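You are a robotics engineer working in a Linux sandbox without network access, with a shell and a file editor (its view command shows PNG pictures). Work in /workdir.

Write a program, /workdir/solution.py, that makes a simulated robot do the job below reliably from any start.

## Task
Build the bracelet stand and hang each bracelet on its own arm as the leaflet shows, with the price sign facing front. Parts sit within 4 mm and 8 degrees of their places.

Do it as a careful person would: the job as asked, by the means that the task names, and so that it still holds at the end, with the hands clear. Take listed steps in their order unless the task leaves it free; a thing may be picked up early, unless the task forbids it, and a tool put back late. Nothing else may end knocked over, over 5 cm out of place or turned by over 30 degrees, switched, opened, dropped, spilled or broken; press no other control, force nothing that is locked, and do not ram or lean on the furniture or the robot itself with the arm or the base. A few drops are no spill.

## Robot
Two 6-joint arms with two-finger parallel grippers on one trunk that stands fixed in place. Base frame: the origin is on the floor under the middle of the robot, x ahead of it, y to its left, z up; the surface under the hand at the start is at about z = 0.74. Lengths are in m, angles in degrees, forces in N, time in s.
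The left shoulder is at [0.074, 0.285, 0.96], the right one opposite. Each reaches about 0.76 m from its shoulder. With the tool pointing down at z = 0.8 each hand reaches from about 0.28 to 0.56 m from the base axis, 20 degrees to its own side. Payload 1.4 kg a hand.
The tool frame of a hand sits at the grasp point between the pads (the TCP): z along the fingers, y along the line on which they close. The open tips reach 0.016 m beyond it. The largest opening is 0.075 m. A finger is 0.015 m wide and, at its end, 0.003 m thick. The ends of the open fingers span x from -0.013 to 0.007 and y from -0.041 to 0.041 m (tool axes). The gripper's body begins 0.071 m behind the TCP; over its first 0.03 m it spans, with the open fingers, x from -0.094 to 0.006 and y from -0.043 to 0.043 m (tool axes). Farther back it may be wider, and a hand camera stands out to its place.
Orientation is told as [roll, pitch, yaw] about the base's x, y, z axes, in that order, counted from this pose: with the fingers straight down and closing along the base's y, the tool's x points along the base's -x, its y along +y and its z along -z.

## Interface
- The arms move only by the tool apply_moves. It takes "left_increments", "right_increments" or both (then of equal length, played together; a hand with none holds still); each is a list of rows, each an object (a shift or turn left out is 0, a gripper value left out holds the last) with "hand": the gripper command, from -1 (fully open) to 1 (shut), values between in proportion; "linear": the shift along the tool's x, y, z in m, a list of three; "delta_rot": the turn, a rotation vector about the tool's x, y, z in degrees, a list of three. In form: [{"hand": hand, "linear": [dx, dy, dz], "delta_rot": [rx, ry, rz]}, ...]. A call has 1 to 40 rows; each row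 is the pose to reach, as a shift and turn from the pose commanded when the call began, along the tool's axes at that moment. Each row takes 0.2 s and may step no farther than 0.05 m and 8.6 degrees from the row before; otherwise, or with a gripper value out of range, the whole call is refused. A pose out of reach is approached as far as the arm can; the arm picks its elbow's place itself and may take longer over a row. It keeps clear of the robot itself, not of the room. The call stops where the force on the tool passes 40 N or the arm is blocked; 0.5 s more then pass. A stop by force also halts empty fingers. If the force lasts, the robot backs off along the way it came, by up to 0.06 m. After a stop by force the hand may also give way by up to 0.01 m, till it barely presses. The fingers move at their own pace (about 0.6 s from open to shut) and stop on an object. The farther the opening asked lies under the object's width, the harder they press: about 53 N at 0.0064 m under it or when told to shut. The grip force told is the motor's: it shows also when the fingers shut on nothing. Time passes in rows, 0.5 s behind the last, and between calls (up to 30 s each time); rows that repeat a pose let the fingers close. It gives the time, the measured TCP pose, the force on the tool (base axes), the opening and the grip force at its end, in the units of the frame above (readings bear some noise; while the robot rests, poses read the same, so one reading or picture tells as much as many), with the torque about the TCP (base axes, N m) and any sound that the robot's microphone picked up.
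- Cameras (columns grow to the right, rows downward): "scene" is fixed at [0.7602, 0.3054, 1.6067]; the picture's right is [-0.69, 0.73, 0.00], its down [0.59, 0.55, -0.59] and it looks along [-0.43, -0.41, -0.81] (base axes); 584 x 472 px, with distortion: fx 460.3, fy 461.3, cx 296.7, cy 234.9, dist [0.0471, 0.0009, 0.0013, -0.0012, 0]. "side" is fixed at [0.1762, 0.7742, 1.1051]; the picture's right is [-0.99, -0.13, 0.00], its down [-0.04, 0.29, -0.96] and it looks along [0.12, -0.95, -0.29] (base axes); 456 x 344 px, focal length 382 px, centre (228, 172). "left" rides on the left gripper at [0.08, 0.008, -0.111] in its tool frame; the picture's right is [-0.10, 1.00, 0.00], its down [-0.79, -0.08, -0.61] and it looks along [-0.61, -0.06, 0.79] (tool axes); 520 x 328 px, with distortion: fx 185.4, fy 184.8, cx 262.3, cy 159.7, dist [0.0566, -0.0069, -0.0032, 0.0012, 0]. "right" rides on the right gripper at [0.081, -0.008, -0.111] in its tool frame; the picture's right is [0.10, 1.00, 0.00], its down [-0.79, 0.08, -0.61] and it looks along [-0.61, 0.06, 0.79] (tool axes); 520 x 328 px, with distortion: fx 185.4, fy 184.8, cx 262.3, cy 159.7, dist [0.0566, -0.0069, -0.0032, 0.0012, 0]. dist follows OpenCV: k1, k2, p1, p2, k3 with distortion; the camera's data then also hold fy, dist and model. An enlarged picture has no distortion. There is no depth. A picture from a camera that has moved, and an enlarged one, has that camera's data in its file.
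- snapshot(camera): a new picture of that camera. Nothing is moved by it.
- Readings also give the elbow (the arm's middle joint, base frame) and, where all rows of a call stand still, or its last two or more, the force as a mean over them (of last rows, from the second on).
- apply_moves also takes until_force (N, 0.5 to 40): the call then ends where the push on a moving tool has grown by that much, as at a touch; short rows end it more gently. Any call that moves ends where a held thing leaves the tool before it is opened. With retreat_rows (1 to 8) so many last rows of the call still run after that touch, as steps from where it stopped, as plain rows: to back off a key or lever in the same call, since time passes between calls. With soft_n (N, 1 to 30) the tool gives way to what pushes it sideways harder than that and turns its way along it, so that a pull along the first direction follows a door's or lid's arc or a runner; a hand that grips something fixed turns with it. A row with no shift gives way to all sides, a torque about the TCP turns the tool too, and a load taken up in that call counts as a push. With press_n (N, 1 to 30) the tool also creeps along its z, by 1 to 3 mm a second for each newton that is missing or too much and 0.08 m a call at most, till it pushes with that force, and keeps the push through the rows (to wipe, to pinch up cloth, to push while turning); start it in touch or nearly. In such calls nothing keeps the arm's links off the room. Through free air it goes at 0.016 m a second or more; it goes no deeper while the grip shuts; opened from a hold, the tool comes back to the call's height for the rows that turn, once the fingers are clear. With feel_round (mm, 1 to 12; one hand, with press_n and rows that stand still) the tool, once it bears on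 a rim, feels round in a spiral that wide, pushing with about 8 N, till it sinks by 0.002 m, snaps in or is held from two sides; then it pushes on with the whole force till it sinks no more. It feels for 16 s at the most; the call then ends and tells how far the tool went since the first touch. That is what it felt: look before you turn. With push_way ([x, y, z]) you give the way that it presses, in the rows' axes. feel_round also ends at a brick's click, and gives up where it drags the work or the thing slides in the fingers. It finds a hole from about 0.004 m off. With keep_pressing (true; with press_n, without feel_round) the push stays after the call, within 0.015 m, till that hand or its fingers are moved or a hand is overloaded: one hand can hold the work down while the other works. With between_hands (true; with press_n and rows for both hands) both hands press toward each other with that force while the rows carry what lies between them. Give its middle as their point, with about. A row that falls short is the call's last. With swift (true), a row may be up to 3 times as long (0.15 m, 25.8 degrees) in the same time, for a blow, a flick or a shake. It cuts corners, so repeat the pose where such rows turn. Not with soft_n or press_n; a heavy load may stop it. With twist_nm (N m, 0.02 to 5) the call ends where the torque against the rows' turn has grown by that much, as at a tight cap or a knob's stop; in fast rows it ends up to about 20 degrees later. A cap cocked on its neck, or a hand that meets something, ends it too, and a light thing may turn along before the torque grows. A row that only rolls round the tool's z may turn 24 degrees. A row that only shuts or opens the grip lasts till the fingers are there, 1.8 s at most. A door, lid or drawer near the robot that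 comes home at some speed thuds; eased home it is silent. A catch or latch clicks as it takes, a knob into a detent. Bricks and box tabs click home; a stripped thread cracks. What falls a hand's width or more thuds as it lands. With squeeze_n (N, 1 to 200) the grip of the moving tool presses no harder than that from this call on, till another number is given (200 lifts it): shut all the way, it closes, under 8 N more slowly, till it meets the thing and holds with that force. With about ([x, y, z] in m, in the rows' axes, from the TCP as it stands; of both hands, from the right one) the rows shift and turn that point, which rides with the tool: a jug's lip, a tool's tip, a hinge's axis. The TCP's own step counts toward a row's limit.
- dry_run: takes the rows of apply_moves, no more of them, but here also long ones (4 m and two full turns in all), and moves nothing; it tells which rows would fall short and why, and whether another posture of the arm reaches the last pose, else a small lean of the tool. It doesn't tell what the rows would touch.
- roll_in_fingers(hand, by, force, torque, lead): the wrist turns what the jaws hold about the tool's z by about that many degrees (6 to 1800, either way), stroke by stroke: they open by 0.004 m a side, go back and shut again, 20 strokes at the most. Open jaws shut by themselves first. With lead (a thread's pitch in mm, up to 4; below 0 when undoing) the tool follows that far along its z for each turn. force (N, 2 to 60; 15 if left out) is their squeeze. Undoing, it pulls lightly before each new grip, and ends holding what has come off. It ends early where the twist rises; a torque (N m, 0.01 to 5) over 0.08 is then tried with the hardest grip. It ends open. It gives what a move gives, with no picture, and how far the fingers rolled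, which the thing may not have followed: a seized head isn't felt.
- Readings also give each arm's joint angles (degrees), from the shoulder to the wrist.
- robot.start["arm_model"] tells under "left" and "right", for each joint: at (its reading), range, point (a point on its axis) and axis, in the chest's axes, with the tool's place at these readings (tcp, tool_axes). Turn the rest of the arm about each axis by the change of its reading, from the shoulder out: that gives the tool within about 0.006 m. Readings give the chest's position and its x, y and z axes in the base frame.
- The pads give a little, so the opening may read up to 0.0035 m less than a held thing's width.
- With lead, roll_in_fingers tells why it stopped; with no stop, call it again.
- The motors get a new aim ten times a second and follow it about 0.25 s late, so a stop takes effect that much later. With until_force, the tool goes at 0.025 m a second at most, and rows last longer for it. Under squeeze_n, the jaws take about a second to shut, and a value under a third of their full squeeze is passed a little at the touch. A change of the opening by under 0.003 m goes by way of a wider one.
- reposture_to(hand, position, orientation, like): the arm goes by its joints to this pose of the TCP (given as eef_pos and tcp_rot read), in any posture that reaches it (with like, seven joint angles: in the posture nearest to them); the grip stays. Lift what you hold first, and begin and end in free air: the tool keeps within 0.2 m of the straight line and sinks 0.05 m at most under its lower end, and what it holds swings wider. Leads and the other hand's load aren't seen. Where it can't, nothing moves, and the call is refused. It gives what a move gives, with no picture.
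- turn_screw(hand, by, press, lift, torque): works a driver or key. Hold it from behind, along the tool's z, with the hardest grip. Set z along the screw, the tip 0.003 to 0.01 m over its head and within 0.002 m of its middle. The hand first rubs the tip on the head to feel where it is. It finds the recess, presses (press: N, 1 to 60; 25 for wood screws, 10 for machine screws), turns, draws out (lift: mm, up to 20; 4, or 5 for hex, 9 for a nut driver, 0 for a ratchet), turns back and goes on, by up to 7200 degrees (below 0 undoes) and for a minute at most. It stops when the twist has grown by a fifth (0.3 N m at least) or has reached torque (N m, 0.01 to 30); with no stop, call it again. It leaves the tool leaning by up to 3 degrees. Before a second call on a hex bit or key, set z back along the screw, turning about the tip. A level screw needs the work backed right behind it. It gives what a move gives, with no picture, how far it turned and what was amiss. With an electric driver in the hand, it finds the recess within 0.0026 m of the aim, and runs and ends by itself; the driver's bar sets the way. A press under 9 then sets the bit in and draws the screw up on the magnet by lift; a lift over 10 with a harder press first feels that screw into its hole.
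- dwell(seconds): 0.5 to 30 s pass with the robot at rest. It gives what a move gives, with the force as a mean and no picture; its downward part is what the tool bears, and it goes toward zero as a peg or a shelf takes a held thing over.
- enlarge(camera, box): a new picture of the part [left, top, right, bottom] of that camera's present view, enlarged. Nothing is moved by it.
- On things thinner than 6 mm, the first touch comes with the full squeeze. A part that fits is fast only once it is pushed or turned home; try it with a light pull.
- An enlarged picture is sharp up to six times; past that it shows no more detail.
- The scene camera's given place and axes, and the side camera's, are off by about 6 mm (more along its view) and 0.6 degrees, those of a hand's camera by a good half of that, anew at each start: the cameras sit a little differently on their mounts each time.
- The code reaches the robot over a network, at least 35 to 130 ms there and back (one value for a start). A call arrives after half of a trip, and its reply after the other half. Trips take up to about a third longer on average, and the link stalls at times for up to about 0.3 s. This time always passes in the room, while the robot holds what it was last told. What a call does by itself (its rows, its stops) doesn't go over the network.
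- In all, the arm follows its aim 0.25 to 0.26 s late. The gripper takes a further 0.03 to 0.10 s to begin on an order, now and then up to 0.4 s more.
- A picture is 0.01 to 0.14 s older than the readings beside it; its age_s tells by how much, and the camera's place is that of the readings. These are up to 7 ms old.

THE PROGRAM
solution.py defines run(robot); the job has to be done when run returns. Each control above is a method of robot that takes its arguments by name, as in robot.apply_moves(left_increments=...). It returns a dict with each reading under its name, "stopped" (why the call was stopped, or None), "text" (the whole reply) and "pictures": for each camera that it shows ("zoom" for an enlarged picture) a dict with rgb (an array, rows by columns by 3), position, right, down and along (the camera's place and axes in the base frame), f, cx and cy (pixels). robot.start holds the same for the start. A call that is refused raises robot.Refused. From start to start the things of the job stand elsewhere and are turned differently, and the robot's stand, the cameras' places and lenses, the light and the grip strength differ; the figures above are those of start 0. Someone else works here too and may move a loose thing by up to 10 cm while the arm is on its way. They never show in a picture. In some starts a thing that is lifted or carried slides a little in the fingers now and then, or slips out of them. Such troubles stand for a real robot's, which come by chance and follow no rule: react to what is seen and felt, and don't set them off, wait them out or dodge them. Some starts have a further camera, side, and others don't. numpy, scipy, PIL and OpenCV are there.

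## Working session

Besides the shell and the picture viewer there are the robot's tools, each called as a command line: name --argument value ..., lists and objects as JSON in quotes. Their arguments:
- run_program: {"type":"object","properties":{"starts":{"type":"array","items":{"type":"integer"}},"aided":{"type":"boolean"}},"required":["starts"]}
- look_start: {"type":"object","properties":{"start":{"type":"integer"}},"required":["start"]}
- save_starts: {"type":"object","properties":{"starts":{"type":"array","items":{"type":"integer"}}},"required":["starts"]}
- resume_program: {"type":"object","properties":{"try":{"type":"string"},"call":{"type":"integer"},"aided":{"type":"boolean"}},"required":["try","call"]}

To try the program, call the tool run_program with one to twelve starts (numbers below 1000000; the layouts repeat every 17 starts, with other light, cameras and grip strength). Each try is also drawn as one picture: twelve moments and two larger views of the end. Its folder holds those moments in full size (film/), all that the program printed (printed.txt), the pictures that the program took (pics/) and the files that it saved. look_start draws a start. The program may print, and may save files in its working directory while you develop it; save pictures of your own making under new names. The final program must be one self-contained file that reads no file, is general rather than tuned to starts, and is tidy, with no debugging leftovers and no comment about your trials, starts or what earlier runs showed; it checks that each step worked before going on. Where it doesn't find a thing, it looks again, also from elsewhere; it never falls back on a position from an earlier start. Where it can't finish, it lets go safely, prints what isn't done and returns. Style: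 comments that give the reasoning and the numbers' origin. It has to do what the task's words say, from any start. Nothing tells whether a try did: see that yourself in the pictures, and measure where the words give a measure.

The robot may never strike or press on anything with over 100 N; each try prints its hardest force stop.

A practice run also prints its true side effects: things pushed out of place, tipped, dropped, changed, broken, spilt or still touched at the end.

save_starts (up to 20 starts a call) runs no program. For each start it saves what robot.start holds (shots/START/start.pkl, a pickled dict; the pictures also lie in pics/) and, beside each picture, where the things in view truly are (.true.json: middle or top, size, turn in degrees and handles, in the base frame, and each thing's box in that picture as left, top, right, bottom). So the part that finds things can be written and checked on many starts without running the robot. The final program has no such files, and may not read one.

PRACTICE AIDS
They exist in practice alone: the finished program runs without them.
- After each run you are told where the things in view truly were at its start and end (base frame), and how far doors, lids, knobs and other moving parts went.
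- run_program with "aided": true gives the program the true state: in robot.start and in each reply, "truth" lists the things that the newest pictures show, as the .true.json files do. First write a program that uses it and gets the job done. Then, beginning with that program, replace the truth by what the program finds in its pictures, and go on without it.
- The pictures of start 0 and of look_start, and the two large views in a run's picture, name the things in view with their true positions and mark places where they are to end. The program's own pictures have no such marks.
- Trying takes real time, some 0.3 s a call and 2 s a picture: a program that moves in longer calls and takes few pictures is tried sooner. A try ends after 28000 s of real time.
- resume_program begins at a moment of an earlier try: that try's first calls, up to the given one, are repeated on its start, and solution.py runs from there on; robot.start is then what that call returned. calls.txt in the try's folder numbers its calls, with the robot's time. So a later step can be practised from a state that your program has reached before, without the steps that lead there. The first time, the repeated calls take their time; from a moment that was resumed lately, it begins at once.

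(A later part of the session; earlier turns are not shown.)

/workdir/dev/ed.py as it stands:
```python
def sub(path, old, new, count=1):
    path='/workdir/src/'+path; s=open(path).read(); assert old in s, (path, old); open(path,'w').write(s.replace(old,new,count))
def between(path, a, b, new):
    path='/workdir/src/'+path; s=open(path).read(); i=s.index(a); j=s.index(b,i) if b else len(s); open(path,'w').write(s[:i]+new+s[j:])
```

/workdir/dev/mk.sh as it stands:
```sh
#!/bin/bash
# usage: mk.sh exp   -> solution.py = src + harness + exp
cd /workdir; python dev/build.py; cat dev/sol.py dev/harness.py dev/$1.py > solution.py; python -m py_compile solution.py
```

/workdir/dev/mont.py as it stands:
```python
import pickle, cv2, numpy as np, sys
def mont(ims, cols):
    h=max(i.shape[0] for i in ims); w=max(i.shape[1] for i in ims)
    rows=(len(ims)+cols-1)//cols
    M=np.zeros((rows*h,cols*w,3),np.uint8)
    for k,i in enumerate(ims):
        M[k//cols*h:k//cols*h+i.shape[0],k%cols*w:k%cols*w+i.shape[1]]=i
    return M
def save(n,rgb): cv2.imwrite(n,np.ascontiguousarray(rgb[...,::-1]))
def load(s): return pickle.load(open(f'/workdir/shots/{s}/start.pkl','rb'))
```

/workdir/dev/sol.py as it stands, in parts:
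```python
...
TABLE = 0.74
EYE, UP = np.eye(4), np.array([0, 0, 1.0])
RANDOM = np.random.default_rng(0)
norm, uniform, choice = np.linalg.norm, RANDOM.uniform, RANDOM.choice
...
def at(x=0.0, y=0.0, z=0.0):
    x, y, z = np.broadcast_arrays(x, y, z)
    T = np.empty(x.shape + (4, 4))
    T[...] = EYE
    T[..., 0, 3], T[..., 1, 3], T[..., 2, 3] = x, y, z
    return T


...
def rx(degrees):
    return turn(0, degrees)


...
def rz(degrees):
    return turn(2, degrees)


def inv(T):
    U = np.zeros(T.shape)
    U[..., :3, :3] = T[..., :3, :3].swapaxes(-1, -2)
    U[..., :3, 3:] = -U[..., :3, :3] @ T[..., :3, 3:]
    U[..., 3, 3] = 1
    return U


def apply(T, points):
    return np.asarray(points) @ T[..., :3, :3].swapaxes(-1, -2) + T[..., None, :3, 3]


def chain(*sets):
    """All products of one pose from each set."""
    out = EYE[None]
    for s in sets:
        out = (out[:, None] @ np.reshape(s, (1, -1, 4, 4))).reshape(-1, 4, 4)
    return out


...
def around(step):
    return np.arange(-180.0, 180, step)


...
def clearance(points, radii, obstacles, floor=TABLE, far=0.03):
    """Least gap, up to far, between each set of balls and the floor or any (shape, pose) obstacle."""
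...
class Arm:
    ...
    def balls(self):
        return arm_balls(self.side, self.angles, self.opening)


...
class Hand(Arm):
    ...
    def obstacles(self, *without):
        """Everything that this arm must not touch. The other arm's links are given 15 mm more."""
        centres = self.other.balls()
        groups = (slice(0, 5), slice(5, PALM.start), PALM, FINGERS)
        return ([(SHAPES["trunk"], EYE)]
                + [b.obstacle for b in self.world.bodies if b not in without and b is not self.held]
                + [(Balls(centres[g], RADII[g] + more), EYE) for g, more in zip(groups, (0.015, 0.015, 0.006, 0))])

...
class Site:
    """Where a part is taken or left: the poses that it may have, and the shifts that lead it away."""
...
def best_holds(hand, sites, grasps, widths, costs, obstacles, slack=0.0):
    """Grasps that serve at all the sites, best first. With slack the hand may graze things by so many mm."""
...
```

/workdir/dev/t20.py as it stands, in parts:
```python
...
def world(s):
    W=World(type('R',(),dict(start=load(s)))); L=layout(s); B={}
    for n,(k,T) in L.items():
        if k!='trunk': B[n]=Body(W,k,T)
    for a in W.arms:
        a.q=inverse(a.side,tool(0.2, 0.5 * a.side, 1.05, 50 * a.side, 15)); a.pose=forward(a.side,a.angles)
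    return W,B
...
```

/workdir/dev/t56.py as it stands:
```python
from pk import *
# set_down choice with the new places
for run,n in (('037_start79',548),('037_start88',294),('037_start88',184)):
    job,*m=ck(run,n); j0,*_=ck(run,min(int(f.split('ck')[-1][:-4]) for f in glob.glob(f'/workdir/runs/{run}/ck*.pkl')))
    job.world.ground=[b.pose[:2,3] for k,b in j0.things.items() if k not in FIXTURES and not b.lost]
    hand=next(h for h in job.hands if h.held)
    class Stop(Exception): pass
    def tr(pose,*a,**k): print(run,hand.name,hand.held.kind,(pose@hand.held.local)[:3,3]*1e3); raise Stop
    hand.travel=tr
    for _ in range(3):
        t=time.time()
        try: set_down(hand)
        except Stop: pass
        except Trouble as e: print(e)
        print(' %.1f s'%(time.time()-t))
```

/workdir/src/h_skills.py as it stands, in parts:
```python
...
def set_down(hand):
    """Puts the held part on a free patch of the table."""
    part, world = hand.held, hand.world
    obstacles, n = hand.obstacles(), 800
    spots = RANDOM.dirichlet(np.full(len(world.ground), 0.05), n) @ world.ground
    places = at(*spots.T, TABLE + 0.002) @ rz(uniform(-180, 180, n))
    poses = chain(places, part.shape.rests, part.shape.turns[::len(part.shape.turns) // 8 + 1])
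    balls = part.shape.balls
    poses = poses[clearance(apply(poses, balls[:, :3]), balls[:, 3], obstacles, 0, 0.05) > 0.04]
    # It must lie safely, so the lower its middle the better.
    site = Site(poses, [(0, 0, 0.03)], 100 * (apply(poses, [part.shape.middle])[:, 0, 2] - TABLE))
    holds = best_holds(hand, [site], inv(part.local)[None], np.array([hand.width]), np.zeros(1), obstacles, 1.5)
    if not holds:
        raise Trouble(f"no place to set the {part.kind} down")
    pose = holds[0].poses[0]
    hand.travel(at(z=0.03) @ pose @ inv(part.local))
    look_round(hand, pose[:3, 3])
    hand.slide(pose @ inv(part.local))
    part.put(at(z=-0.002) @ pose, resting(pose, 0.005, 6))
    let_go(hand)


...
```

```bash
cd /workdir; export OMP_NUM_THREADS=1 OPENBLAS_NUM_THREADS=1; python - <<'E'
import sys; sys.path.insert(0,'dev')
from ed import *
between('h_skills.py','''    obstacles, n = hand.obstacles(), 800''','''    holds = best_holds(hand, [site], inv(part.local)''','''    obstacles, balls, n = hand.obstacles(), part.shape.balls, 1500
    spots = RANDOM.dirichlet(np.full(len(world.ground), 0.05), n) @ world.ground + RANDOM.normal(0, 0.01, (n, 2))
    # A bar lies as well on any of its sides.
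    rests = chain(part.shape.rests, rx(around(90)) if part.kind == "bar" else EYE)
    poses = chain(at(*spots.T, TABLE + 0.002) @ rz(uniform(-180, 180, n)), rests)
    room = clearance(apply(poses, balls[:, :3]), balls[:, 3], obstacles, 0, 0.05)
    # It must lie safely, so the freer it is and the lower its middle, the better.
    costs = 100 * (apply(poses, [part.shape.middle])[:, 0, 2] - TABLE - room)
    best, turns = np.argsort(costs)[:min(400, (room > 0.008).sum())], part.shape.turns[::len(part.shape.turns) // 8 + 1]
    best = best[room[best] > 0.008]
    site = Site(chain(poses[best], turns), [(0, 0, 0.03)], np.repeat(costs[best], len(turns)))
''')
sub('h_skills.py','''    best, turns = np.argsort(costs)[:min(400, (room > 0.008).sum())], part.shape.turns[::len(part.shape.turns) // 8 + 1]
    best = best[room[best] > 0.008]
    site = Site(chain(poses[best], turns), [(0, 0, 0.03)], np.repeat(costs[best], len(turns)))
''','''    free, turns = room > 0.008, part.shape.turns[::len(part.shape.turns) // 8 + 1]
    site = Site(chain(poses[free], turns), [(0, 0, 0.03)], np.repeat(costs[free], len(turns)))
''')
E
python dev/build.py; sed -n '/^def set_down/,/^def drag/p' src/h_skills.py; cd dev; python t56.py
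```

```text
def set_down(hand):
    """Puts the held part on a free patch of the table."""
    part, world = hand.held, hand.world
    obstacles, balls, n = hand.obstacles(), part.shape.balls, 1500
    spots = RANDOM.dirichlet(np.full(len(world.ground), 0.05), n) @ world.ground + RANDOM.normal(0, 0.01, (n, 2))
    # A bar lies as well on any of its sides.
    rests = chain(part.shape.rests, rx(around(90)) if part.kind == "bar" else EYE)
    poses = chain(at(*spots.T, TABLE + 0.002) @ rz(uniform(-180, 180, n)), rests)
    room = clearance(apply(poses, balls[:, :3]), balls[:, 3], obstacles, 0, 0.05)
    # It must lie safely, so the freer it is and the lower its middle, the better.
    costs = 100 * (apply(poses, [part.shape.middle])[:, 0, 2] - TABLE - room)
    free, turns = room > 0.008, part.shape.turns[::len(part.shape.turns) // 8 + 1]
    site = Site(chain(poses[free], turns), [(0, 0, 0.03)], np.repeat(costs[free], len(turns)))
    holds = best_holds(hand, [site], inv(part.local)[None], np.array([hand.width]), np.zeros(1), obstacles, 1.5)
    if not holds:
        raise Trouble(f"no place to set the {part.kind} down")
    pose = holds[0].poses[0]
    hand.travel(at(z=0.03) @ pose @ inv(part.local))
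    look_round(hand, pose[:3, 3])
    hand.slide(pose @ inv(part.local))
    part.put(at(z=-0.002) @ pose, resting(pose, 0.005, 6))
    let_go(hand)


def drag(post, shift):
set_down c36 t0 cpu0 left
037_start79 left green [349. 140. 818.]
 0.2 s
set_down c36 t0 cpu1 left
037_start79 left green [347.7 211.8 818. ]
 0.2 s
set_down c36 t0 cpu1 left
037_start79 left green [328.2 209.7 818. ]
 0.2 s
set_down c37 t0 cpu1 right
037_start88 right bar [526.1 171.5 788.5]
 0.1 s
set_down c37 t0 cpu1 right
no place to set the bar down
 0.1 s
set_down c37 t0 cpu1 right
037_start88 right bar [ 552.8 -187.5  788.5]
 0.2 s
set_down c37 t0 cpu1 left
037_start88 left bar [540.1   9.  788.5]
 0.2 s
set_down c37 t0 cpu1 left
037_start88 left bar [562.5 -60.  788.5]
 0.2 s
set_down c37 t0 cpu2 left
037_start88 left bar [526.9 214.6 788.5]
 0.1 s
```

```bash
cd /workdir; export OMP_NUM_THREADS=1 OPENBLAS_NUM_THREADS=1; bash dev/mk.sh exp3; timeout 500 python dev/fake.py 11 | tail -3
```

```text
11 [red: right arm: no free way] take_over:green | undone 0 calls 217 dry 6 t 783 cpu 119
```

run_program --starts '[100,101,102,103,104,105,106,107,108,109,110,113]' --aided true

```text
start 100: the program ran to its end; ended at 1795 s after 723 calls; force stops 0; side effects: none; picture: runs/038_start100/film.png
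truly, at the start (base frame, m): stand base middle [0.333, 0.029, 0.753], turned -87.0 degrees; short post middle [0.295, -0.398, 0.785], turned 15.0 degrees; linen bracelet bar middle [0.381, 0.245, 0.756], turned -70.0 degrees; medium post middle [0.468, -0.158, 0.818], turned -84.0 degrees; linen bracelet bar middle [0.545, 0.038, 0.756], turned 93.0 degrees; tall post middle [0.483, -0.297, 0.846], turned -84.0 degrees; linen bracelet bar middle [0.287, 0.379, 0.756], turned -170.0 degrees; red stone bracelet middle [0.257, -0.273, 0.786], turned -116.0 degrees; orange stone bracelet middle [0.275, 0.236, 0.786], turned -90.0 degrees; green stone bracelet middle [0.275, 0.291, 0.786], turned -90.0 degrees; black stone bracelet middle [0.305, -0.174, 0.786], turned -116.0 degrees; blue stone bracelet middle [0.281, -0.224, 0.786], turned -116.0 degrees; pink stone bracelet middle [0.275, 0.179, 0.786], turned -90.0 degrees; bracelet price sign middle [0.403, -0.195, 0.779], turned -84.0 degrees; ring cone middle [0.559, -0.321, 0.776], turned 145.0 degrees; bracelet holder middle [0.275, 0.235, 0.754], turned -90.0 degrees
truly, at the end (base frame, m): stand base middle [0.333, 0.029, 0.753], turned -87.0 degrees; short post middle [0.288, 0.026, 0.793], turned -177.0 degrees; linen bracelet bar middle [0.363, 0.031, 0.891], turned -87.0 degrees; medium post middle [0.363, 0.031, 0.82], turned -87.0 degrees; linen bracelet bar middle [0.438, 0.035, 0.946], turned 94.0 degrees; tall post middle [0.438, 0.035, 0.848], turned -86.0 degrees; linen bracelet bar middle [0.288, 0.026, 0.836], turned 93.0 degrees; red stone bracelet middle [0.285, 0.079, 0.824], turned -87.0 degrees; orange stone bracelet middle [0.29, -0.024, 0.824], turned -87.0 degrees; green stone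 bracelet middle [0.36, 0.083, 0.879], turned -86.0 degrees; black stone bracelet middle [0.366, -0.02, 0.879], turned -86.0 degrees; blue stone bracelet middle [0.434, 0.087, 0.934], turned -86.0 degrees; pink stone bracelet middle [0.441, -0.018, 0.934], turned -85.0 degrees; bracelet price sign middle [0.22, 0.068, 0.781], turned -87.0 degrees; ring cone middle [0.228, -0.032, 0.79], turned -72.0 degrees; bracelet holder middle [0.275, 0.235, 0.754], turned -90.0 degrees
truth: pin 2/2 blu 1/1 bla 2/1 gre 1/1 ora 1/0 red 1/0
tall:37 medium:42 short:26 bar:45 bar:34 bar:32 cone:37 [c354 p117 the sign is not in its place] [c382 p117 the sign has no grasp that brings it to its place] [c406 p117 the sign has no grasp that brings it to its place] sign:66 pink:27 blue:32 black:31 green:28 orange:27 red:33 | calls 722 cpu 125 real 1768

start 101: the program ran to its end; ended at 1769 s after 666 calls; force stops 0; side effects: none; picture: runs/038_start101/film.png
truly, at the start (base frame, m): stand base middle [0.533, -0.117, 0.753], turned -94.0 degrees; short post middle [0.34, -0.203, 0.785], turned -34.0 degrees; linen bracelet bar middle [0.5, 0.184, 0.756], turned -90.0 degrees; medium post middle [0.623, -0.303, 0.818], turned -70.0 degrees; linen bracelet bar middle [0.569, 0.15, 0.756], turned -84.0 degrees; tall post middle [0.671, -0.435, 0.846], turned -70.0 degrees; linen bracelet bar middle [0.641, 0.103, 0.756], turned -89.0 degrees; red stone bracelet middle [0.451, -0.386, 0.786], turned -74.0 degrees; orange stone bracelet middle [0.384, 0.116, 0.786], turned -108.0 degrees; green stone bracelet middle [0.401, 0.168, 0.786], turned -108.0 degrees; black stone bracelet middle [0.42, -0.281, 0.786], turned -74.0 degrees; blue stone bracelet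 middle [0.436, -0.334, 0.786], turned -74.0 degrees; pink stone bracelet middle [0.367, 0.061, 0.786], turned -108.0 degrees; bracelet price sign middle [0.569, -0.355, 0.779], turned -70.0 degrees; ring cone middle [0.336, -0.435, 0.776], turned 98.0 degrees; bracelet holder middle [0.436, -0.335, 0.754], turned -74.0 degrees
truly, at the end (base frame, m): stand base middle [0.533, -0.117, 0.753], turned -94.0 degrees; short post middle [0.488, -0.114, 0.793], turned -4.0 degrees; linen bracelet bar middle [0.488, -0.114, 0.836], turned -94.0 degrees; medium post middle [0.562, -0.119, 0.82], turned -94.0 degrees; linen bracelet bar middle [0.562, -0.119, 0.891], turned -94.0 degrees; tall post middle [0.637, -0.124, 0.848], turned -93.0 degrees; linen bracelet bar middle [0.638, -0.124, 0.946], turned 87.0 degrees; red stone bracelet middle [0.491, -0.063, 0.824], turned -93.0 degrees; orange stone bracelet middle [0.485, -0.165, 0.824], turned 86.0 degrees; green stone bracelet middle [0.566, -0.066, 0.879], turned -93.0 degrees; black stone bracelet middle [0.559, -0.17, 0.879], turned -94.0 degrees; blue stone bracelet middle [0.641, -0.071, 0.934], turned -93.0 degrees; pink stone bracelet middle [0.634, -0.178, 0.934], turned 87.0 degrees; bracelet price sign middle [0.428, -0.065, 0.781], turned -94.0 degrees; ring cone middle [0.421, -0.165, 0.79], turned 41.0 degrees; bracelet holder middle [0.436, -0.335, 0.754], turned -73.0 degrees
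truth: pin 2/1 blu 2/1 bla 1/0 gre 1/1 ora 2/0 red 1/1
tall:36 medium:36 short:38 bar:44 bar:44 bar:31 cone:32 sign:33 pink:39 blue:36 black:32 green:41 orange:38 red:38 red:20 | calls 665 cpu 116 real 1811

start 102: the program ran to its end; ended at 2698 s after 846 calls; force stops 0; side effects: none; picture: runs/038_start102/film.png
truly, at the start (base frame, m): stand base middle [0.278, -0.158, 0.753], turned -104.0 degrees; short post middle [0.593, -0.492, 0.785], turned 150.0 degrees; linen bracelet bar middle [0.361, 0.088, 0.756], turned -60.0 degrees; medium post middle [0.394, -0.343, 0.818], turned -91.0 degrees; linen bracelet bar middle [0.381, 0.259, 0.756], turned -1.0 degrees; tall post middle [0.39, -0.483, 0.846], turned -91.0 degrees; linen bracelet bar middle [0.498, -0.082, 0.756], turned 93.0 degrees; red stone bracelet middle [0.231, -0.444, 0.786], turned -91.0 degrees; orange stone bracelet middle [0.228, 0.093, 0.786], turned -77.0 degrees; green stone bracelet middle [0.215, 0.146, 0.786], turned -77.0 degrees; black stone bracelet middle [0.232, -0.334, 0.786], turned -91.0 degrees; blue stone bracelet middle [0.232, -0.389, 0.786], turned -91.0 degrees; pink stone bracelet middle [0.241, 0.037, 0.786], turned -77.0 degrees; bracelet price sign middle [0.325, -0.372, 0.779], turned -91.0 degrees; ring cone middle [0.336, -0.548, 0.776], turned 177.0 degrees; bracelet holder middle [0.228, 0.091, 0.754], turned -77.0 degrees
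truly, at the end (base frame, m): stand base middle [0.312, -0.154, 0.753], turned -106.0 degrees; short post middle [0.269, -0.141, 0.793], turned -106.0 degrees; linen bracelet bar middle [0.269, -0.142, 0.836], turned -107.0 degrees; medium post middle [0.341, -0.162, 0.82], turned -106.0 degrees; linen bracelet bar middle [0.341, -0.162, 0.891], turned -106.0 degrees; tall post middle [0.413, -0.183, 0.848], turned 164.0 degrees; linen bracelet bar middle [0.413, -0.183, 0.946], turned 74.0 degrees; red stone bracelet middle [0.231, -0.444, 0.786], turned -91.0 degrees; orange stone bracelet middle [0.228, 0.093, 0.786], turned -77.0 degrees; green stone bracelet middle [0.215, 0.146, 0.786], turned -77.0 degrees; black stone bracelet middle [0.232, -0.334, 0.786], turned -91.0 degrees; blue stone bracelet middle [0.232, -0.389, 0.786], turned -91.0 degrees; pink stone bracelet middle [0.241, 0.037, 0.786], turned -77.0 degrees; bracelet price sign middle [0.321, -0.371, 0.779], turned -91.0 degrees; ring cone middle [0.169, -0.551, 0.751], turned -97.0 degrees; bracelet holder middle [0.232, -0.39, 0.754], turned -91.0 degrees
truth: BAD cone [366.  81. -39.] 0 BAD sign [251.1 177.5  -2. ] 15 pin 345/29! blu 354/15! bla 180/15! gre 308/29! ora 288/29! red 358/15!
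[c50 p4 right arm: stopped in row 21 (right hand): the held thing left the tool; the commanded pose is now the measured one] [c116 p18 right arm: stopped in row 17 (right hand): the held thing left the tool; the commanded pose is now the measured one] [c165 p28 the tall post is not in its place] [c198 p31 the tall post is not in its place] [c246 p38 the tall post is not in its place] tall:36 medium:39 short:58 bar:38 bar:33 bar:36 [c533 p128 the cone has no grasp that brings it to its place] [c583 p137 the cone is not in its place] [c633 p145 the cone is not in its place] [c676 p149 the cone has no grasp that brings it to its place] [c722 p156 the cone is not in its place] [c772 p165 the cone is not in its place] [c811 p169 the cone has no grasp that brings it to its place] | calls 845 cpu 701 real 2606

start 103: the program ran to its end; ended at 2000 s after 756 calls; force stops 0; side effects: none; picture: runs/038_start103/film.png
truly, at the start (base frame, m): stand base middle [0.476, 0.041, 0.753], turned 87.0 degrees; short post middle [0.292, -0.088, 0.785], turned 7.0 degrees; linen bracelet bar middle [0.464, 0.258, 0.756], turned -93.0 degrees; medium post middle [0.602, -0.174, 0.818], turned -75.0 degrees; linen bracelet bar middle [0.527, 0.256, 0.756], turned 93.0 degrees; tall post middle [0.638, -0.309, 0.846], turned -75.0 degrees; linen bracelet bar middle [0.606, 0.28, 0.756], turned -75.0 degrees; red stone bracelet middle [0.439, -0.23, 0.786], turned -78.0 degrees; orange stone bracelet middle [0.372, 0.323, 0.786], turned -77.0 degrees; green stone bracelet middle [0.359, 0.377, 0.786], turned -77.0 degrees; black stone bracelet middle [0.417, -0.122, 0.786], turned -78.0 degrees; blue stone bracelet middle [0.428, -0.176, 0.786],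 turned -78.0 degrees; pink stone bracelet middle [0.385, 0.267, 0.786], turned -77.0 degrees; bracelet price sign middle [0.544, -0.22, 0.779], turned -75.0 degrees; ring cone middle [0.28, -0.269, 0.776], turned 105.0 degrees; bracelet holder middle [0.372, 0.322, 0.754], turned -77.0 degrees
truly, at the end (base frame, m): stand base middle [0.476, 0.041, 0.753], turned 87.0 degrees; short post middle [0.521, 0.038, 0.793], turned 87.0 degrees; linen bracelet bar middle [0.371, 0.048, 0.946], turned -95.0 degrees; medium post middle [0.446, 0.043, 0.82], turned -94.0 degrees; linen bracelet bar middle [0.446, 0.043, 0.891], turned 86.0 degrees; tall post middle [0.371, 0.047, 0.848], turned -4.0 degrees; linen bracelet bar middle [0.521, 0.038, 0.836], turned -93.0 degrees; red stone bracelet middle [0.518, -0.015, 0.824], turned -95.0 degrees; orange stone bracelet middle [0.524, 0.09, 0.824], turned -93.0 degrees; green stone bracelet middle [0.442, -0.01, 0.879], turned -95.0 degrees; black stone bracelet middle [0.449, 0.094, 0.879], turned -93.0 degrees; blue stone bracelet middle [0.367, -0.004, 0.934], turned -94.0 degrees; pink stone bracelet middle [0.375, 0.099, 0.934], turned -94.0 degrees; bracelet price sign middle [0.581, -0.01, 0.781], turned 86.0 degrees; ring cone middle [0.587, 0.09, 0.79], turned 141.0 degrees; bracelet holder middle [0.373, 0.323, 0.754], turned -75.0 degrees
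truth: pin 1/-1 blu 3/-1 bla 1/0 gre 2/-2 ora 1/0 red 2/-2
short:51 medium:42 tall:46 bar:33 [c221 p68 the bar is not in its place] bar:31 bar:36 cone:31 sign:114 pink:26 blue:33 orange:43 red:27 black:32 green:25 blue:20 | calls 755 cpu 180 real 2006

start 104: the program ran to its end; ended at 1332 s after 613 calls; force stops 0; side effects: none; picture: runs/038_start104/film.png
truly, at the start (base frame, m): stand base middle [0.311, -0.024, 0.753], turned -90.0 degrees; short post middle [0.347, -0.238, 0.785], turned -173.0 degrees; linen bracelet bar middle [0.398, 0.226, 0.756], turned -86.0 degrees; medium post middle [0.522, -0.231, 0.818], turned -93.0 degrees; linen bracelet bar middle [0.539, 0.028, 0.756], turned 93.0 degrees; tall post middle [0.514, -0.37, 0.846], turned -93.0 degrees; linen bracelet bar middle [0.471, 0.207, 0.756], turned 96.0 degrees; red stone bracelet middle [0.236, -0.369, 0.786], turned -78.0 degrees; orange stone bracelet middle [0.246, 0.222, 0.786], turned -89.0 degrees; green stone bracelet middle [0.245, 0.277, 0.786], turned -89.0 degrees; black stone bracelet middle [0.212, -0.261, 0.786], turned -78.0 degrees; blue stone bracelet middle [0.224, -0.315, 0.786], turned -78.0 degrees; pink stone bracelet middle [0.247, 0.165, 0.786], turned -89.0 degrees; bracelet price sign middle [0.452, -0.257, 0.779], turned -93.0 degrees; ring cone middle [0.596, -0.202, 0.776], turned 135.0 degrees; bracelet holder middle [0.246, 0.221, 0.754], turned -89.0 degrees
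truly, at the end (base frame, m): stand base middle [0.311, -0.024, 0.753], turned -90.0 degrees; short post middle [0.266, -0.024, 0.793], turned -90.0 degrees; linen bracelet bar middle [0.266, -0.024, 0.836], turned -90.0 degrees; medium post middle [0.341, -0.024, 0.82], turned -90.0 degrees; linen bracelet bar middle [0.416, -0.025, 0.946], turned 91.0 degrees; tall post middle [0.416, -0.025, 0.848], turned -89.0 degrees; linen bracelet bar middle [0.341, -0.024, 0.891], turned 90.0 degrees; red stone bracelet middle [0.266, 0.027, 0.824], turned -90.0 degrees; orange stone bracelet middle [0.266, -0.075, 0.824], turned -90.0 degrees; green stone bracelet middle [0.341, 0.027, 0.879], turned -90.0 degrees; black stone bracelet middle [0.341, -0.075, 0.879], turned -90.0 degrees; blue stone bracelet middle [0.415, 0.025, 0.934], turned -89.0 degrees; pink stone bracelet middle [0.417, -0.076, 0.934], turned -88.0 degrees; bracelet price sign middle [0.203, 0.021, 0.781], turned -90.0 degrees; ring cone middle [0.203, -0.078, 0.79], turned -112.0 degrees; bracelet holder middle [0.224, -0.316, 0.754], turned -78.0 degrees
truth: pin 2/2 blu 3/1 bla 1/0 gre 1/0 ora 1/0 red 1/0
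tall:37 medium:35 short:31 bar:45 bar:32 bar:32 cone:41 sign:95 pink:27 blue:27 black:26 green:32 orange:30 red:29 | calls 612 cpu 92 real 1388

start 105: the program ran to its end; ended at 1512 s after 522 calls; force stops 0; side effects: w stand bar is still touched; picture: runs/038_start105/film.png
truly, at the start (base frame, m): stand base middle [0.349, -0.124, 0.753], turned -96.0 degrees; short post middle [0.666, -0.325, 0.785], turned -137.0 degrees; linen bracelet bar middle [0.399, 0.131, 0.756], turned -90.0 degrees; medium post middle [0.469, -0.301, 0.818], turned -97.0 degrees; linen bracelet bar middle [0.452, 0.212, 0.756], turned 92.0 degrees; tall post middle [0.451, -0.44, 0.846], turned -97.0 degrees; linen bracelet bar middle [0.517, 0.218, 0.756], turned -88.0 degrees; red stone bracelet middle [0.258, -0.402, 0.786], turned -87.0 degrees; orange stone bracelet middle [0.268, 0.095, 0.786], turned -81.0 degrees; green stone bracelet middle [0.259, 0.149, 0.786], turned -81.0 degrees; black stone bracelet middle [0.252, -0.292, 0.786], turned -87.0 degrees; blue stone bracelet middle [0.255, -0.347, 0.786], turned -87.0 degrees; pink stone bracelet middle [0.278, 0.038, 0.786], turned -81.0 degrees; bracelet price sign middle [0.397, -0.322, 0.779], turned -97.0 degrees; ring cone middle [0.595, -0.289, 0.776], turned -143.0 degrees; bracelet holder middle [0.268, 0.094, 0.754], turned -81.0 degrees
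truly, at the end (base frame, m): stand base middle [0.349, -0.124, 0.753], turned -96.0 degrees; short post middle [0.304, -0.12, 0.793], turned -5.0 degrees; linen bracelet bar middle [0.233, 0.067, 1.083], turned 64.0 degrees; medium post middle [0.379, -0.127, 0.82], turned -95.0 degrees; linen bracelet bar middle [0.379, -0.127, 0.891], turned 84.0 degrees; tall post middle [0.453, -0.134, 0.848], turned -96.0 degrees; linen bracelet bar middle [0.453, -0.134, 0.946], turned -96.0 degrees; red stone bracelet middle [0.258, -0.402, 0.786], turned -87.0 degrees; orange stone bracelet middle [0.268, 0.095, 0.786], turned -81.0 degrees; green stone bracelet middle [0.259, 0.149, 0.786], turned -81.0 degrees; black stone bracelet middle [0.252, -0.292, 0.786], turned -87.0 degrees; blue stone bracelet middle [0.255, -0.347, 0.786], turned -87.0 degrees; pink stone bracelet middle [0.278, 0.038, 0.786], turned -81.0 degrees; bracelet price sign middle [0.397, -0.322, 0.779], turned -97.0 degrees; ring cone middle [0.595, -0.289, 0.776], turned -143.0 degrees; bracelet holder middle [0.268, 0.094, 0.754], turned -81.0 degrees
truth: BAD  bar [-0.2 76.1 55. ] 0 BAD cone [ 83.4 370.9 -14. ] 0 BAD sign [236.9 177.4  -2. ] -1 pin 318/15! blu 364/9! bla 190/9! gre 273/15! ora 270/15! red 340/9!
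tall:33 medium:30 short:36 bar:34 bar:34 [c217 p73 left arm: stopped in row 25 (left hand): the held thing left the tool; the commanded pose is now the measured one] [c295 p87 the bar does not enter its joint] [c376 p103 the bar does not enter its joint] [c397 p104 no place to set the bar down] [c436 p112 the bar is not in its place] [c467 p119 the bar is not in its place] [c488 p123 no place to set the bar down] | calls 521 cpu 109 real 1667

start 106: the program ran to its end; ended at 1486 s after 624 calls; force stops 0; side effects: none; picture: runs/038_start106/film.png
truly, at the start (base frame, m): stand base middle [0.373, -0.04, 0.753], turned -98.0 degrees; short post middle [0.592, -0.12, 0.785], turned 94.0 degrees; linen bracelet bar middle [0.423, 0.193, 0.756], turned -88.0 degrees; medium post middle [0.553, -0.271, 0.818], turned -103.0 degrees; linen bracelet bar middle [0.492, 0.222, 0.756], turned -82.0 degrees; tall post middle [0.521, -0.407, 0.846], turned -103.0 degrees; linen bracelet bar middle [0.591, 0.087, 0.756], turned -88.0 degrees; red stone bracelet middle [0.336, -0.367, 0.786], turned -68.0 degrees; orange stone bracelet middle [0.319, 0.223, 0.786], turned -70.0 degrees; green stone bracelet middle [0.3, 0.275, 0.786], turned -70.0 degrees; black stone bracelet middle [0.294, -0.265, 0.786], turned -68.0 degrees; blue stone bracelet middle [0.315, -0.316, 0.786], turned -68.0 degrees; pink stone bracelet middle [0.338, 0.169, 0.786], turned -70.0 degrees; bracelet price sign middle [0.48, -0.284, 0.779], turned -103.0 degrees; ring cone middle [0.64, -0.279, 0.776], turned 77.0 degrees; bracelet holder middle [0.319, 0.222, 0.754], turned -70.0 degrees
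truly, at the end (base frame, m): stand base middle [0.373, -0.04, 0.753], turned -98.0 degrees; short post middle [0.328, -0.033, 0.793], turned 172.0 degrees; linen bracelet bar middle [0.328, -0.033, 0.836], turned -98.0 degrees; medium post middle [0.403, -0.044, 0.82], turned -99.0 degrees; linen bracelet bar middle [0.402, -0.044, 0.891], turned -99.0 degrees; tall post middle [0.477, -0.055, 0.848], turned -98.0 degrees; linen bracelet bar middle [0.477, -0.055, 0.946], turned -98.0 degrees; red stone bracelet middle [0.336, 0.018, 0.824], turned -99.0 degrees; orange stone bracelet middle [0.321, -0.083, 0.824], turned -99.0 degrees; green stone bracelet middle [0.41, 0.006, 0.879], turned -99.0 degrees; black stone bracelet middle [0.395, -0.094, 0.879], turned -99.0 degrees; blue stone bracelet middle [0.484, -0.004, 0.934], turned -98.0 degrees; pink stone bracelet middle [0.469, -0.106, 0.934], turned -98.0 degrees; bracelet price sign middle [0.272, 0.02, 0.781], turned -99.0 degrees; ring cone middle [0.258, -0.078, 0.79], turned 108.0 degrees; bracelet holder middle [0.315, -0.317, 0.754], turned -68.0 degrees
truth: pin 0/0 blu 1/0 bla 2/-1 gre 2/-1 ora 2/-1 red 1/-1
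tall:45 medium:39 short:36 bar:38 bar:45 bar:31 cone:40 sign:57 pink:28 blue:32 black:35 green:27 orange:31 red:38 | calls 623 cpu 89 real 1506

start 107: the program ran to its end; ended at 1279 s after 545 calls; force stops 0; side effects: none; picture: runs/038_start107/film.png
truly, at the start (base frame, m): stand base middle [0.476, -0.159, 0.753], turned -83.0 degrees; short post middle [0.46, -0.317, 0.785], turned -179.0 degrees; linen bracelet bar middle [0.45, 0.086, 0.756], turned -97.0 degrees; medium post middle [0.59, -0.361, 0.818], turned -86.0 degrees; linen bracelet bar middle [0.534, 0.106, 0.756], turned -88.0 degrees; tall post middle [0.601, -0.501, 0.846], turned -86.0 degrees; linen bracelet bar middle [0.617, 0.105, 0.756], turned -89.0 degrees; red stone bracelet middle [0.353, -0.43, 0.786], turned -108.0 degrees; orange stone bracelet middle [0.336, 0.08, 0.786], turned -70.0 degrees; green stone bracelet middle [0.317, 0.132, 0.786], turned -70.0 degrees; black stone bracelet middle [0.386, -0.326, 0.786], turned -108.0 degrees; blue stone bracelet middle [0.37, -0.378, 0.786], turned -108.0 degrees; pink stone bracelet middle [0.356, 0.026, 0.786], turned -70.0 degrees; bracelet price sign middle [0.525, -0.396, 0.779], turned -86.0 degrees; ring cone middle [0.635, -0.418, 0.776], turned 85.0 degrees; bracelet holder middle [0.369, -0.379, 0.754], turned -108.0 degrees
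truly, at the end (base frame, m): stand base middle [0.476, -0.159, 0.753], turned -83.0 degrees; short post middle [0.432, -0.164, 0.793], turned -173.0 degrees; linen bracelet bar middle [0.432, -0.164, 0.836], turned -83.0 degrees; medium post middle [0.506, -0.155, 0.82], turned -82.0 degrees; linen bracelet bar middle [0.506, -0.155, 0.891], turned -82.0 degrees; tall post middle [0.581, -0.146, 0.848], turned -83.0 degrees; linen bracelet bar middle [0.581, -0.146, 0.946], turned 97.0 degrees; red stone bracelet middle [0.426, -0.112, 0.824], turned -83.0 degrees; orange stone bracelet middle [0.438, -0.217, 0.824], turned -84.0 degrees; green stone bracelet middle [0.499, -0.103, 0.879], turned -82.0 degrees; black stone bracelet middle [0.513, -0.207, 0.879], turned -83.0 degrees; blue stone bracelet middle [0.574, -0.094, 0.934], turned -83.0 degrees; pink stone bracelet middle [0.587, -0.198, 0.934], turned -82.0 degrees; bracelet price sign middle [0.364, -0.127, 0.781], turned -83.0 degrees; ring cone middle [0.376, -0.226, 0.79], turned 47.0 degrees; bracelet holder middle [0.369, -0.379, 0.754], turned -108.0 degrees
truth: pin 1/1 blu 1/0 bla 2/0 gre 1/1 ora 2/-1 red 2/0
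tall:50 medium:37 short:27 bar:57 bar:41 bar:31 cone:29 sign:34 pink:27 blue:25 black:25 green:26 orange:29 red:26 | calls 544 cpu 96 real 1322

start 108: the program ran to its end; ended at 1407 s after 598 calls; force stops 0; side effects: none; picture: runs/038_start108/film.png
truly, at the start (base frame, m): stand base middle [0.317, -0.002, 0.753], turned -89.0 degrees; short post middle [0.324, -0.321, 0.785], turned -62.0 degrees; linen bracelet bar middle [0.56, 0.147, 0.756], turned 92.0 degrees; medium post middle [0.628, -0.18, 0.818], turned -112.0 degrees; linen bracelet bar middle [0.353, 0.204, 0.756], turned -82.0 degrees; tall post middle [0.574, -0.309, 0.846], turned -112.0 degrees; linen bracelet bar middle [0.503, 0.147, 0.756], turned -91.0 degrees; red stone bracelet middle [0.216, -0.279, 0.786], turned -101.0 degrees; orange stone bracelet middle [0.24, 0.239, 0.786], turned -90.0 degrees; green stone bracelet middle [0.24, 0.294, 0.786], turned -90.0 degrees; black stone bracelet middle [0.237, -0.171, 0.786], turned -101.0 degrees; blue stone bracelet middle [0.226, -0.225, 0.786], turned -101.0 degrees; pink stone bracelet middle [0.241, 0.181, 0.786], turned -90.0 degrees; bracelet price sign middle [0.553, -0.181, 0.779], turned -112.0 degrees; ring cone middle [0.551, -0.098, 0.776], turned -109.0 degrees; bracelet holder middle [0.24, 0.238, 0.754], turned -90.0 degrees
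truly, at the end (base frame, m): stand base middle [0.317, -0.002, 0.753], turned -89.0 degrees; short post middle [0.272, -0.002, 0.793], turned 91.0 degrees; linen bracelet bar middle [0.422, 0.0, 0.946], turned 91.0 degrees; medium post middle [0.347, -0.001, 0.82], turned 1.0 degrees; linen bracelet bar middle [0.272, -0.002, 0.836], turned -89.0 degrees; tall post middle [0.422, 0.0, 0.848], turned -89.0 degrees; linen bracelet bar middle [0.347, -0.001, 0.891], turned -89.0 degrees; red stone bracelet middle [0.271, 0.051, 0.824], turned -88.0 degrees; orange stone bracelet middle [0.273, -0.053, 0.824], turned -89.0 degrees; green stone bracelet middle [0.345, 0.051, 0.879], turned -89.0 degrees; black stone bracelet middle [0.348, -0.051, 0.879], turned -89.0 degrees; blue stone bracelet middle [0.421, 0.051, 0.934], turned -89.0 degrees; pink stone bracelet middle [0.422, -0.052, 0.934], turned -89.0 degrees; bracelet price sign middle [0.208, 0.041, 0.781], turned -89.0 degrees; ring cone middle [0.209, -0.058, 0.79], turned -126.0 degrees; bracelet holder middle [0.24, 0.237, 0.754], turned -90.0 degrees
truth: pin 0/0 blu 1/0 bla 3/0 gre 1/0 ora 2/0 red 2/1
tall:25 medium:36 short:33 bar:37 [c179 p56 left arm: stopped in row 16 (left hand): the held thing left the tool; the commanded pose is now the measured one] bar:28 bar:32 cone:54 sign:49 pink:28 blue:27 black:30 green:29 orange:35 red:37 | calls 597 cpu 99 real 1485

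start 109: the program ran to its end; ended at 1962 s after 786 calls; force stops 0; side effects: none; picture: runs/038_start109/film.png
truly, at the start (base frame, m): stand base middle [0.506, -0.15, 0.753], turned -96.0 degrees; short post middle [0.55, -0.567, 0.785], turned 144.0 degrees; linen bracelet bar middle [0.547, 0.079, 0.756], turned -74.0 degrees; medium post middle [0.644, -0.329, 0.818], turned -97.0 degrees; linen bracelet bar middle [0.342, 0.185, 0.756], turned 85.0 degrees; tall post middle [0.627, -0.468, 0.846], turned -97.0 degrees; linen bracelet bar middle [0.686, 0.097, 0.756], turned 71.0 degrees; red stone bracelet middle [0.455, -0.428, 0.786], turned -80.0 degrees; orange stone bracelet middle [0.427, 0.102, 0.786], turned -92.0 degrees; green stone bracelet middle [0.429, 0.157, 0.786], turned -92.0 degrees; black stone bracelet middle [0.436, -0.319, 0.786], turned -80.0 degrees; blue stone bracelet middle [0.446, -0.373, 0.786], turned -80.0 degrees; pink stone bracelet middle [0.425, 0.044, 0.786], turned -92.0 degrees; bracelet price sign middle [0.573, -0.351, 0.779], turned -97.0 degrees; ring cone middle [0.448, -0.498, 0.776], turned -128.0 degrees; bracelet holder middle [0.446, -0.375, 0.754], turned -80.0 degrees
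truly, at the end (base frame, m): stand base middle [0.506, -0.15, 0.753], turned -96.0 degrees; short post middle [0.461, -0.145, 0.793], turned 174.0 degrees; linen bracelet bar middle [0.535, -0.153, 0.891], turned -96.0 degrees; medium post middle [0.535, -0.153, 0.82], turned -96.0 degrees; linen bracelet bar middle [0.461, -0.145, 0.836], turned 84.0 degrees; tall post middle [0.61, -0.161, 0.848], turned -96.0 degrees; linen bracelet bar middle [0.61, -0.161, 0.946], turned 84.0 degrees; red stone bracelet middle [0.466, -0.093, 0.824], turned -96.0 degrees; orange stone bracelet middle [0.455, -0.195, 0.824], turned -96.0 degrees; green stone bracelet middle [0.541, -0.102, 0.879], turned -97.0 degrees; black stone bracelet middle [0.53, -0.204, 0.879], turned -95.0 degrees; blue stone bracelet middle [0.615, -0.109, 0.934], turned -95.0 degrees; pink stone bracelet middle [0.605, -0.212, 0.934], turned -96.0 degrees; bracelet price sign middle [0.403, -0.093, 0.781], turned -96.0 degrees; ring cone middle [0.392, -0.192, 0.79], turned -178.0 degrees; bracelet holder middle [0.446, -0.375, 0.754], turned -80.0 degrees
truth: pin 1/0 blu 0/1 bla 1/1 gre 1/-1 ora 2/0 red 1/0
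tall:57 medium:38 short:28 [c176 p51 right arm: stopped in row 17 (right hand): the held thing left the tool; the commanded pose is now the measured one] [c272 p68 the bar does not enter its joint] [c355 p87 the bar does not enter its joint] [c374 p88 no place to set the bar down] bar:45 bar:32 bar:32 cone:47 sign:34 pink:28 blue:25 black:26 green:26 orange:31 red:33 | calls 785 cpu 115 real 1969

start 110: the program ran to its end; ended at 1326 s after 552 calls; force stops 0; side effects: none; picture: runs/038_start110/film.png
truly, at the start (base frame, m): stand base middle [0.466, -0.098, 0.753], turned -88.0 degrees; short post middle [0.725, -0.495, 0.785], turned 77.0 degrees; linen bracelet bar middle [0.452, 0.151, 0.756], turned -96.0 degrees; medium post middle [0.536, -0.337, 0.818], turned -79.0 degrees; linen bracelet bar middle [0.529, 0.113, 0.756], turned -80.0 degrees; tall post middle [0.562, -0.475, 0.846], turned -79.0 degrees; linen bracelet bar middle [0.606, 0.168, 0.756], turned 85.0 degrees; red stone bracelet middle [0.361, -0.369, 0.786], turned -96.0 degrees; orange stone bracelet middle [0.352, 0.177, 0.786], turned -91.0 degrees; green stone bracelet middle [0.352, 0.232, 0.786], turned -91.0 degrees; black stone bracelet middle [0.374, -0.26, 0.786], turned -96.0 degrees; blue stone bracelet middle [0.367, -0.315, 0.786], turned -96.0 degrees; pink stone bracelet middle [0.351, 0.12, 0.786], turned -91.0 degrees; bracelet price sign middle [0.475, -0.379, 0.779], turned -79.0 degrees; ring cone middle [0.652, -0.372, 0.776], turned -80.0 degrees; bracelet holder middle [0.352, 0.176, 0.754], turned -91.0 degrees
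truly, at the end (base frame, m): stand base middle [0.466, -0.098, 0.753], turned -88.0 degrees; short post middle [0.42, -0.099, 0.793], turned 92.0 degrees; linen bracelet bar middle [0.42, -0.099, 0.836], turned -89.0 degrees; medium post middle [0.496, -0.097, 0.82], turned -88.0 degrees; linen bracelet bar middle [0.496, -0.097, 0.891], turned -88.0 degrees; tall post middle [0.57, -0.095, 0.848], turned -88.0 degrees; linen bracelet bar middle [0.57, -0.095, 0.946], turned 92.0 degrees; red stone bracelet middle [0.419, -0.047, 0.824], turned -89.0 degrees; orange stone bracelet middle [0.422, -0.15, 0.824], turned -89.0 degrees; green stone bracelet middle [0.494, -0.045, 0.879], turned -87.0 degrees; black stone bracelet middle [0.497, -0.15, 0.879], turned -88.0 degrees; blue stone bracelet middle [0.569, -0.045, 0.934], turned -88.0 degrees; pink stone bracelet middle [0.572, -0.145, 0.934], turned -88.0 degrees; bracelet price sign middle [0.356, -0.056, 0.781], turned -88.0 degrees; ring cone middle [0.359, -0.156, 0.79], turned -83.0 degrees; bracelet holder middle [0.367, -0.316, 0.754], turned -96.0 degrees
truth: pin 1/0 blu 3/0 bla 1/0 gre 1/1 ora 2/-1 red 1/-1
tall:35 medium:38 short:35 bar:46 bar:39 bar:33 cone:41 sign:42 pink:28 blue:26 black:27 green:27 orange:25 red:28 | calls 551 cpu 88 real 1431

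start 113: the program ran to its end; ended at 1870 s after 740 calls; force stops 0; side effects: none; picture: runs/038_start113/film.png
truly, at the start (base frame, m): stand base middle [0.467, -0.113, 0.753], turned 82.0 degrees; short post middle [0.477, -0.401, 0.785], turned -10.0 degrees; linen bracelet bar middle [0.339, 0.211, 0.756], turned -89.0 degrees; medium post middle [0.613, -0.311, 0.818], turned -73.0 degrees; linen bracelet bar middle [0.539, 0.147, 0.756], turned -93.0 degrees; tall post middle [0.654, -0.445, 0.846], turned -73.0 degrees; linen bracelet bar middle [0.623, 0.129, 0.756], turned 94.0 degrees; red stone bracelet middle [0.346, -0.413, 0.786], turned -91.0 degrees; orange stone bracelet middle [0.448, 0.187, 0.786], turned -94.0 degrees; green stone bracelet middle [0.452, 0.242, 0.786], turned -94.0 degrees; black stone bracelet middle [0.349, -0.303, 0.786], turned -91.0 degrees; blue stone bracelet middle [0.348, -0.358, 0.786], turned -91.0 degrees; pink stone bracelet middle [0.443, 0.129, 0.786], turned -94.0 degrees; bracelet price sign middle [0.556, -0.359, 0.779], turned -73.0 degrees; ring cone middle [0.443, -0.28, 0.776], turned 98.0 degrees; bracelet holder middle [0.348, -0.359, 0.754], turned -91.0 degrees
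truly, at the end (base frame, m): stand base middle [0.467, -0.113, 0.753], turned 82.0 degrees; short post middle [0.511, -0.119, 0.793], turned -9.0 degrees; linen bracelet bar middle [0.362, -0.098, 0.946], turned -98.0 degrees; medium post middle [0.437, -0.109, 0.82], turned -98.0 degrees; linen bracelet bar middle [0.437, -0.109, 0.891], turned -97.0 degrees; tall post middle [0.363, -0.098, 0.848], turned -98.0 degrees; linen bracelet bar middle [0.511, -0.119, 0.836], turned 80.0 degrees; red stone bracelet middle [0.502, -0.169, 0.824], turned -98.0 degrees; orange stone bracelet middle [0.52, -0.069, 0.824], turned -97.0 degrees; green stone bracelet middle [0.43, -0.161, 0.879], turned -97.0 degrees; black stone bracelet middle [0.444, -0.057, 0.879], turned -100.0 degrees; blue stone bracelet middle [0.355, -0.149, 0.934], turned -98.0 degrees; pink stone bracelet middle [0.37, -0.046, 0.934], turned -98.0 degrees; bracelet price sign middle [0.568, -0.172, 0.781], turned 82.0 degrees; ring cone middle [0.581, -0.074, 0.79], turned 60.0 degrees; bracelet holder middle [0.348, -0.359, 0.754], turned -91.0 degrees
truth: pin 2/0 blu 2/0 bla 2/-2 gre 1/1 ora 1/1 red 4/0
short:33 medium:42 tall:47 bar:28 bar:49 bar:44 cone:45 sign:108 pink:31 blue:27 orange:27 red:28 black:38 green:53 orange:22 | calls 739 cpu 191 real 2062
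```

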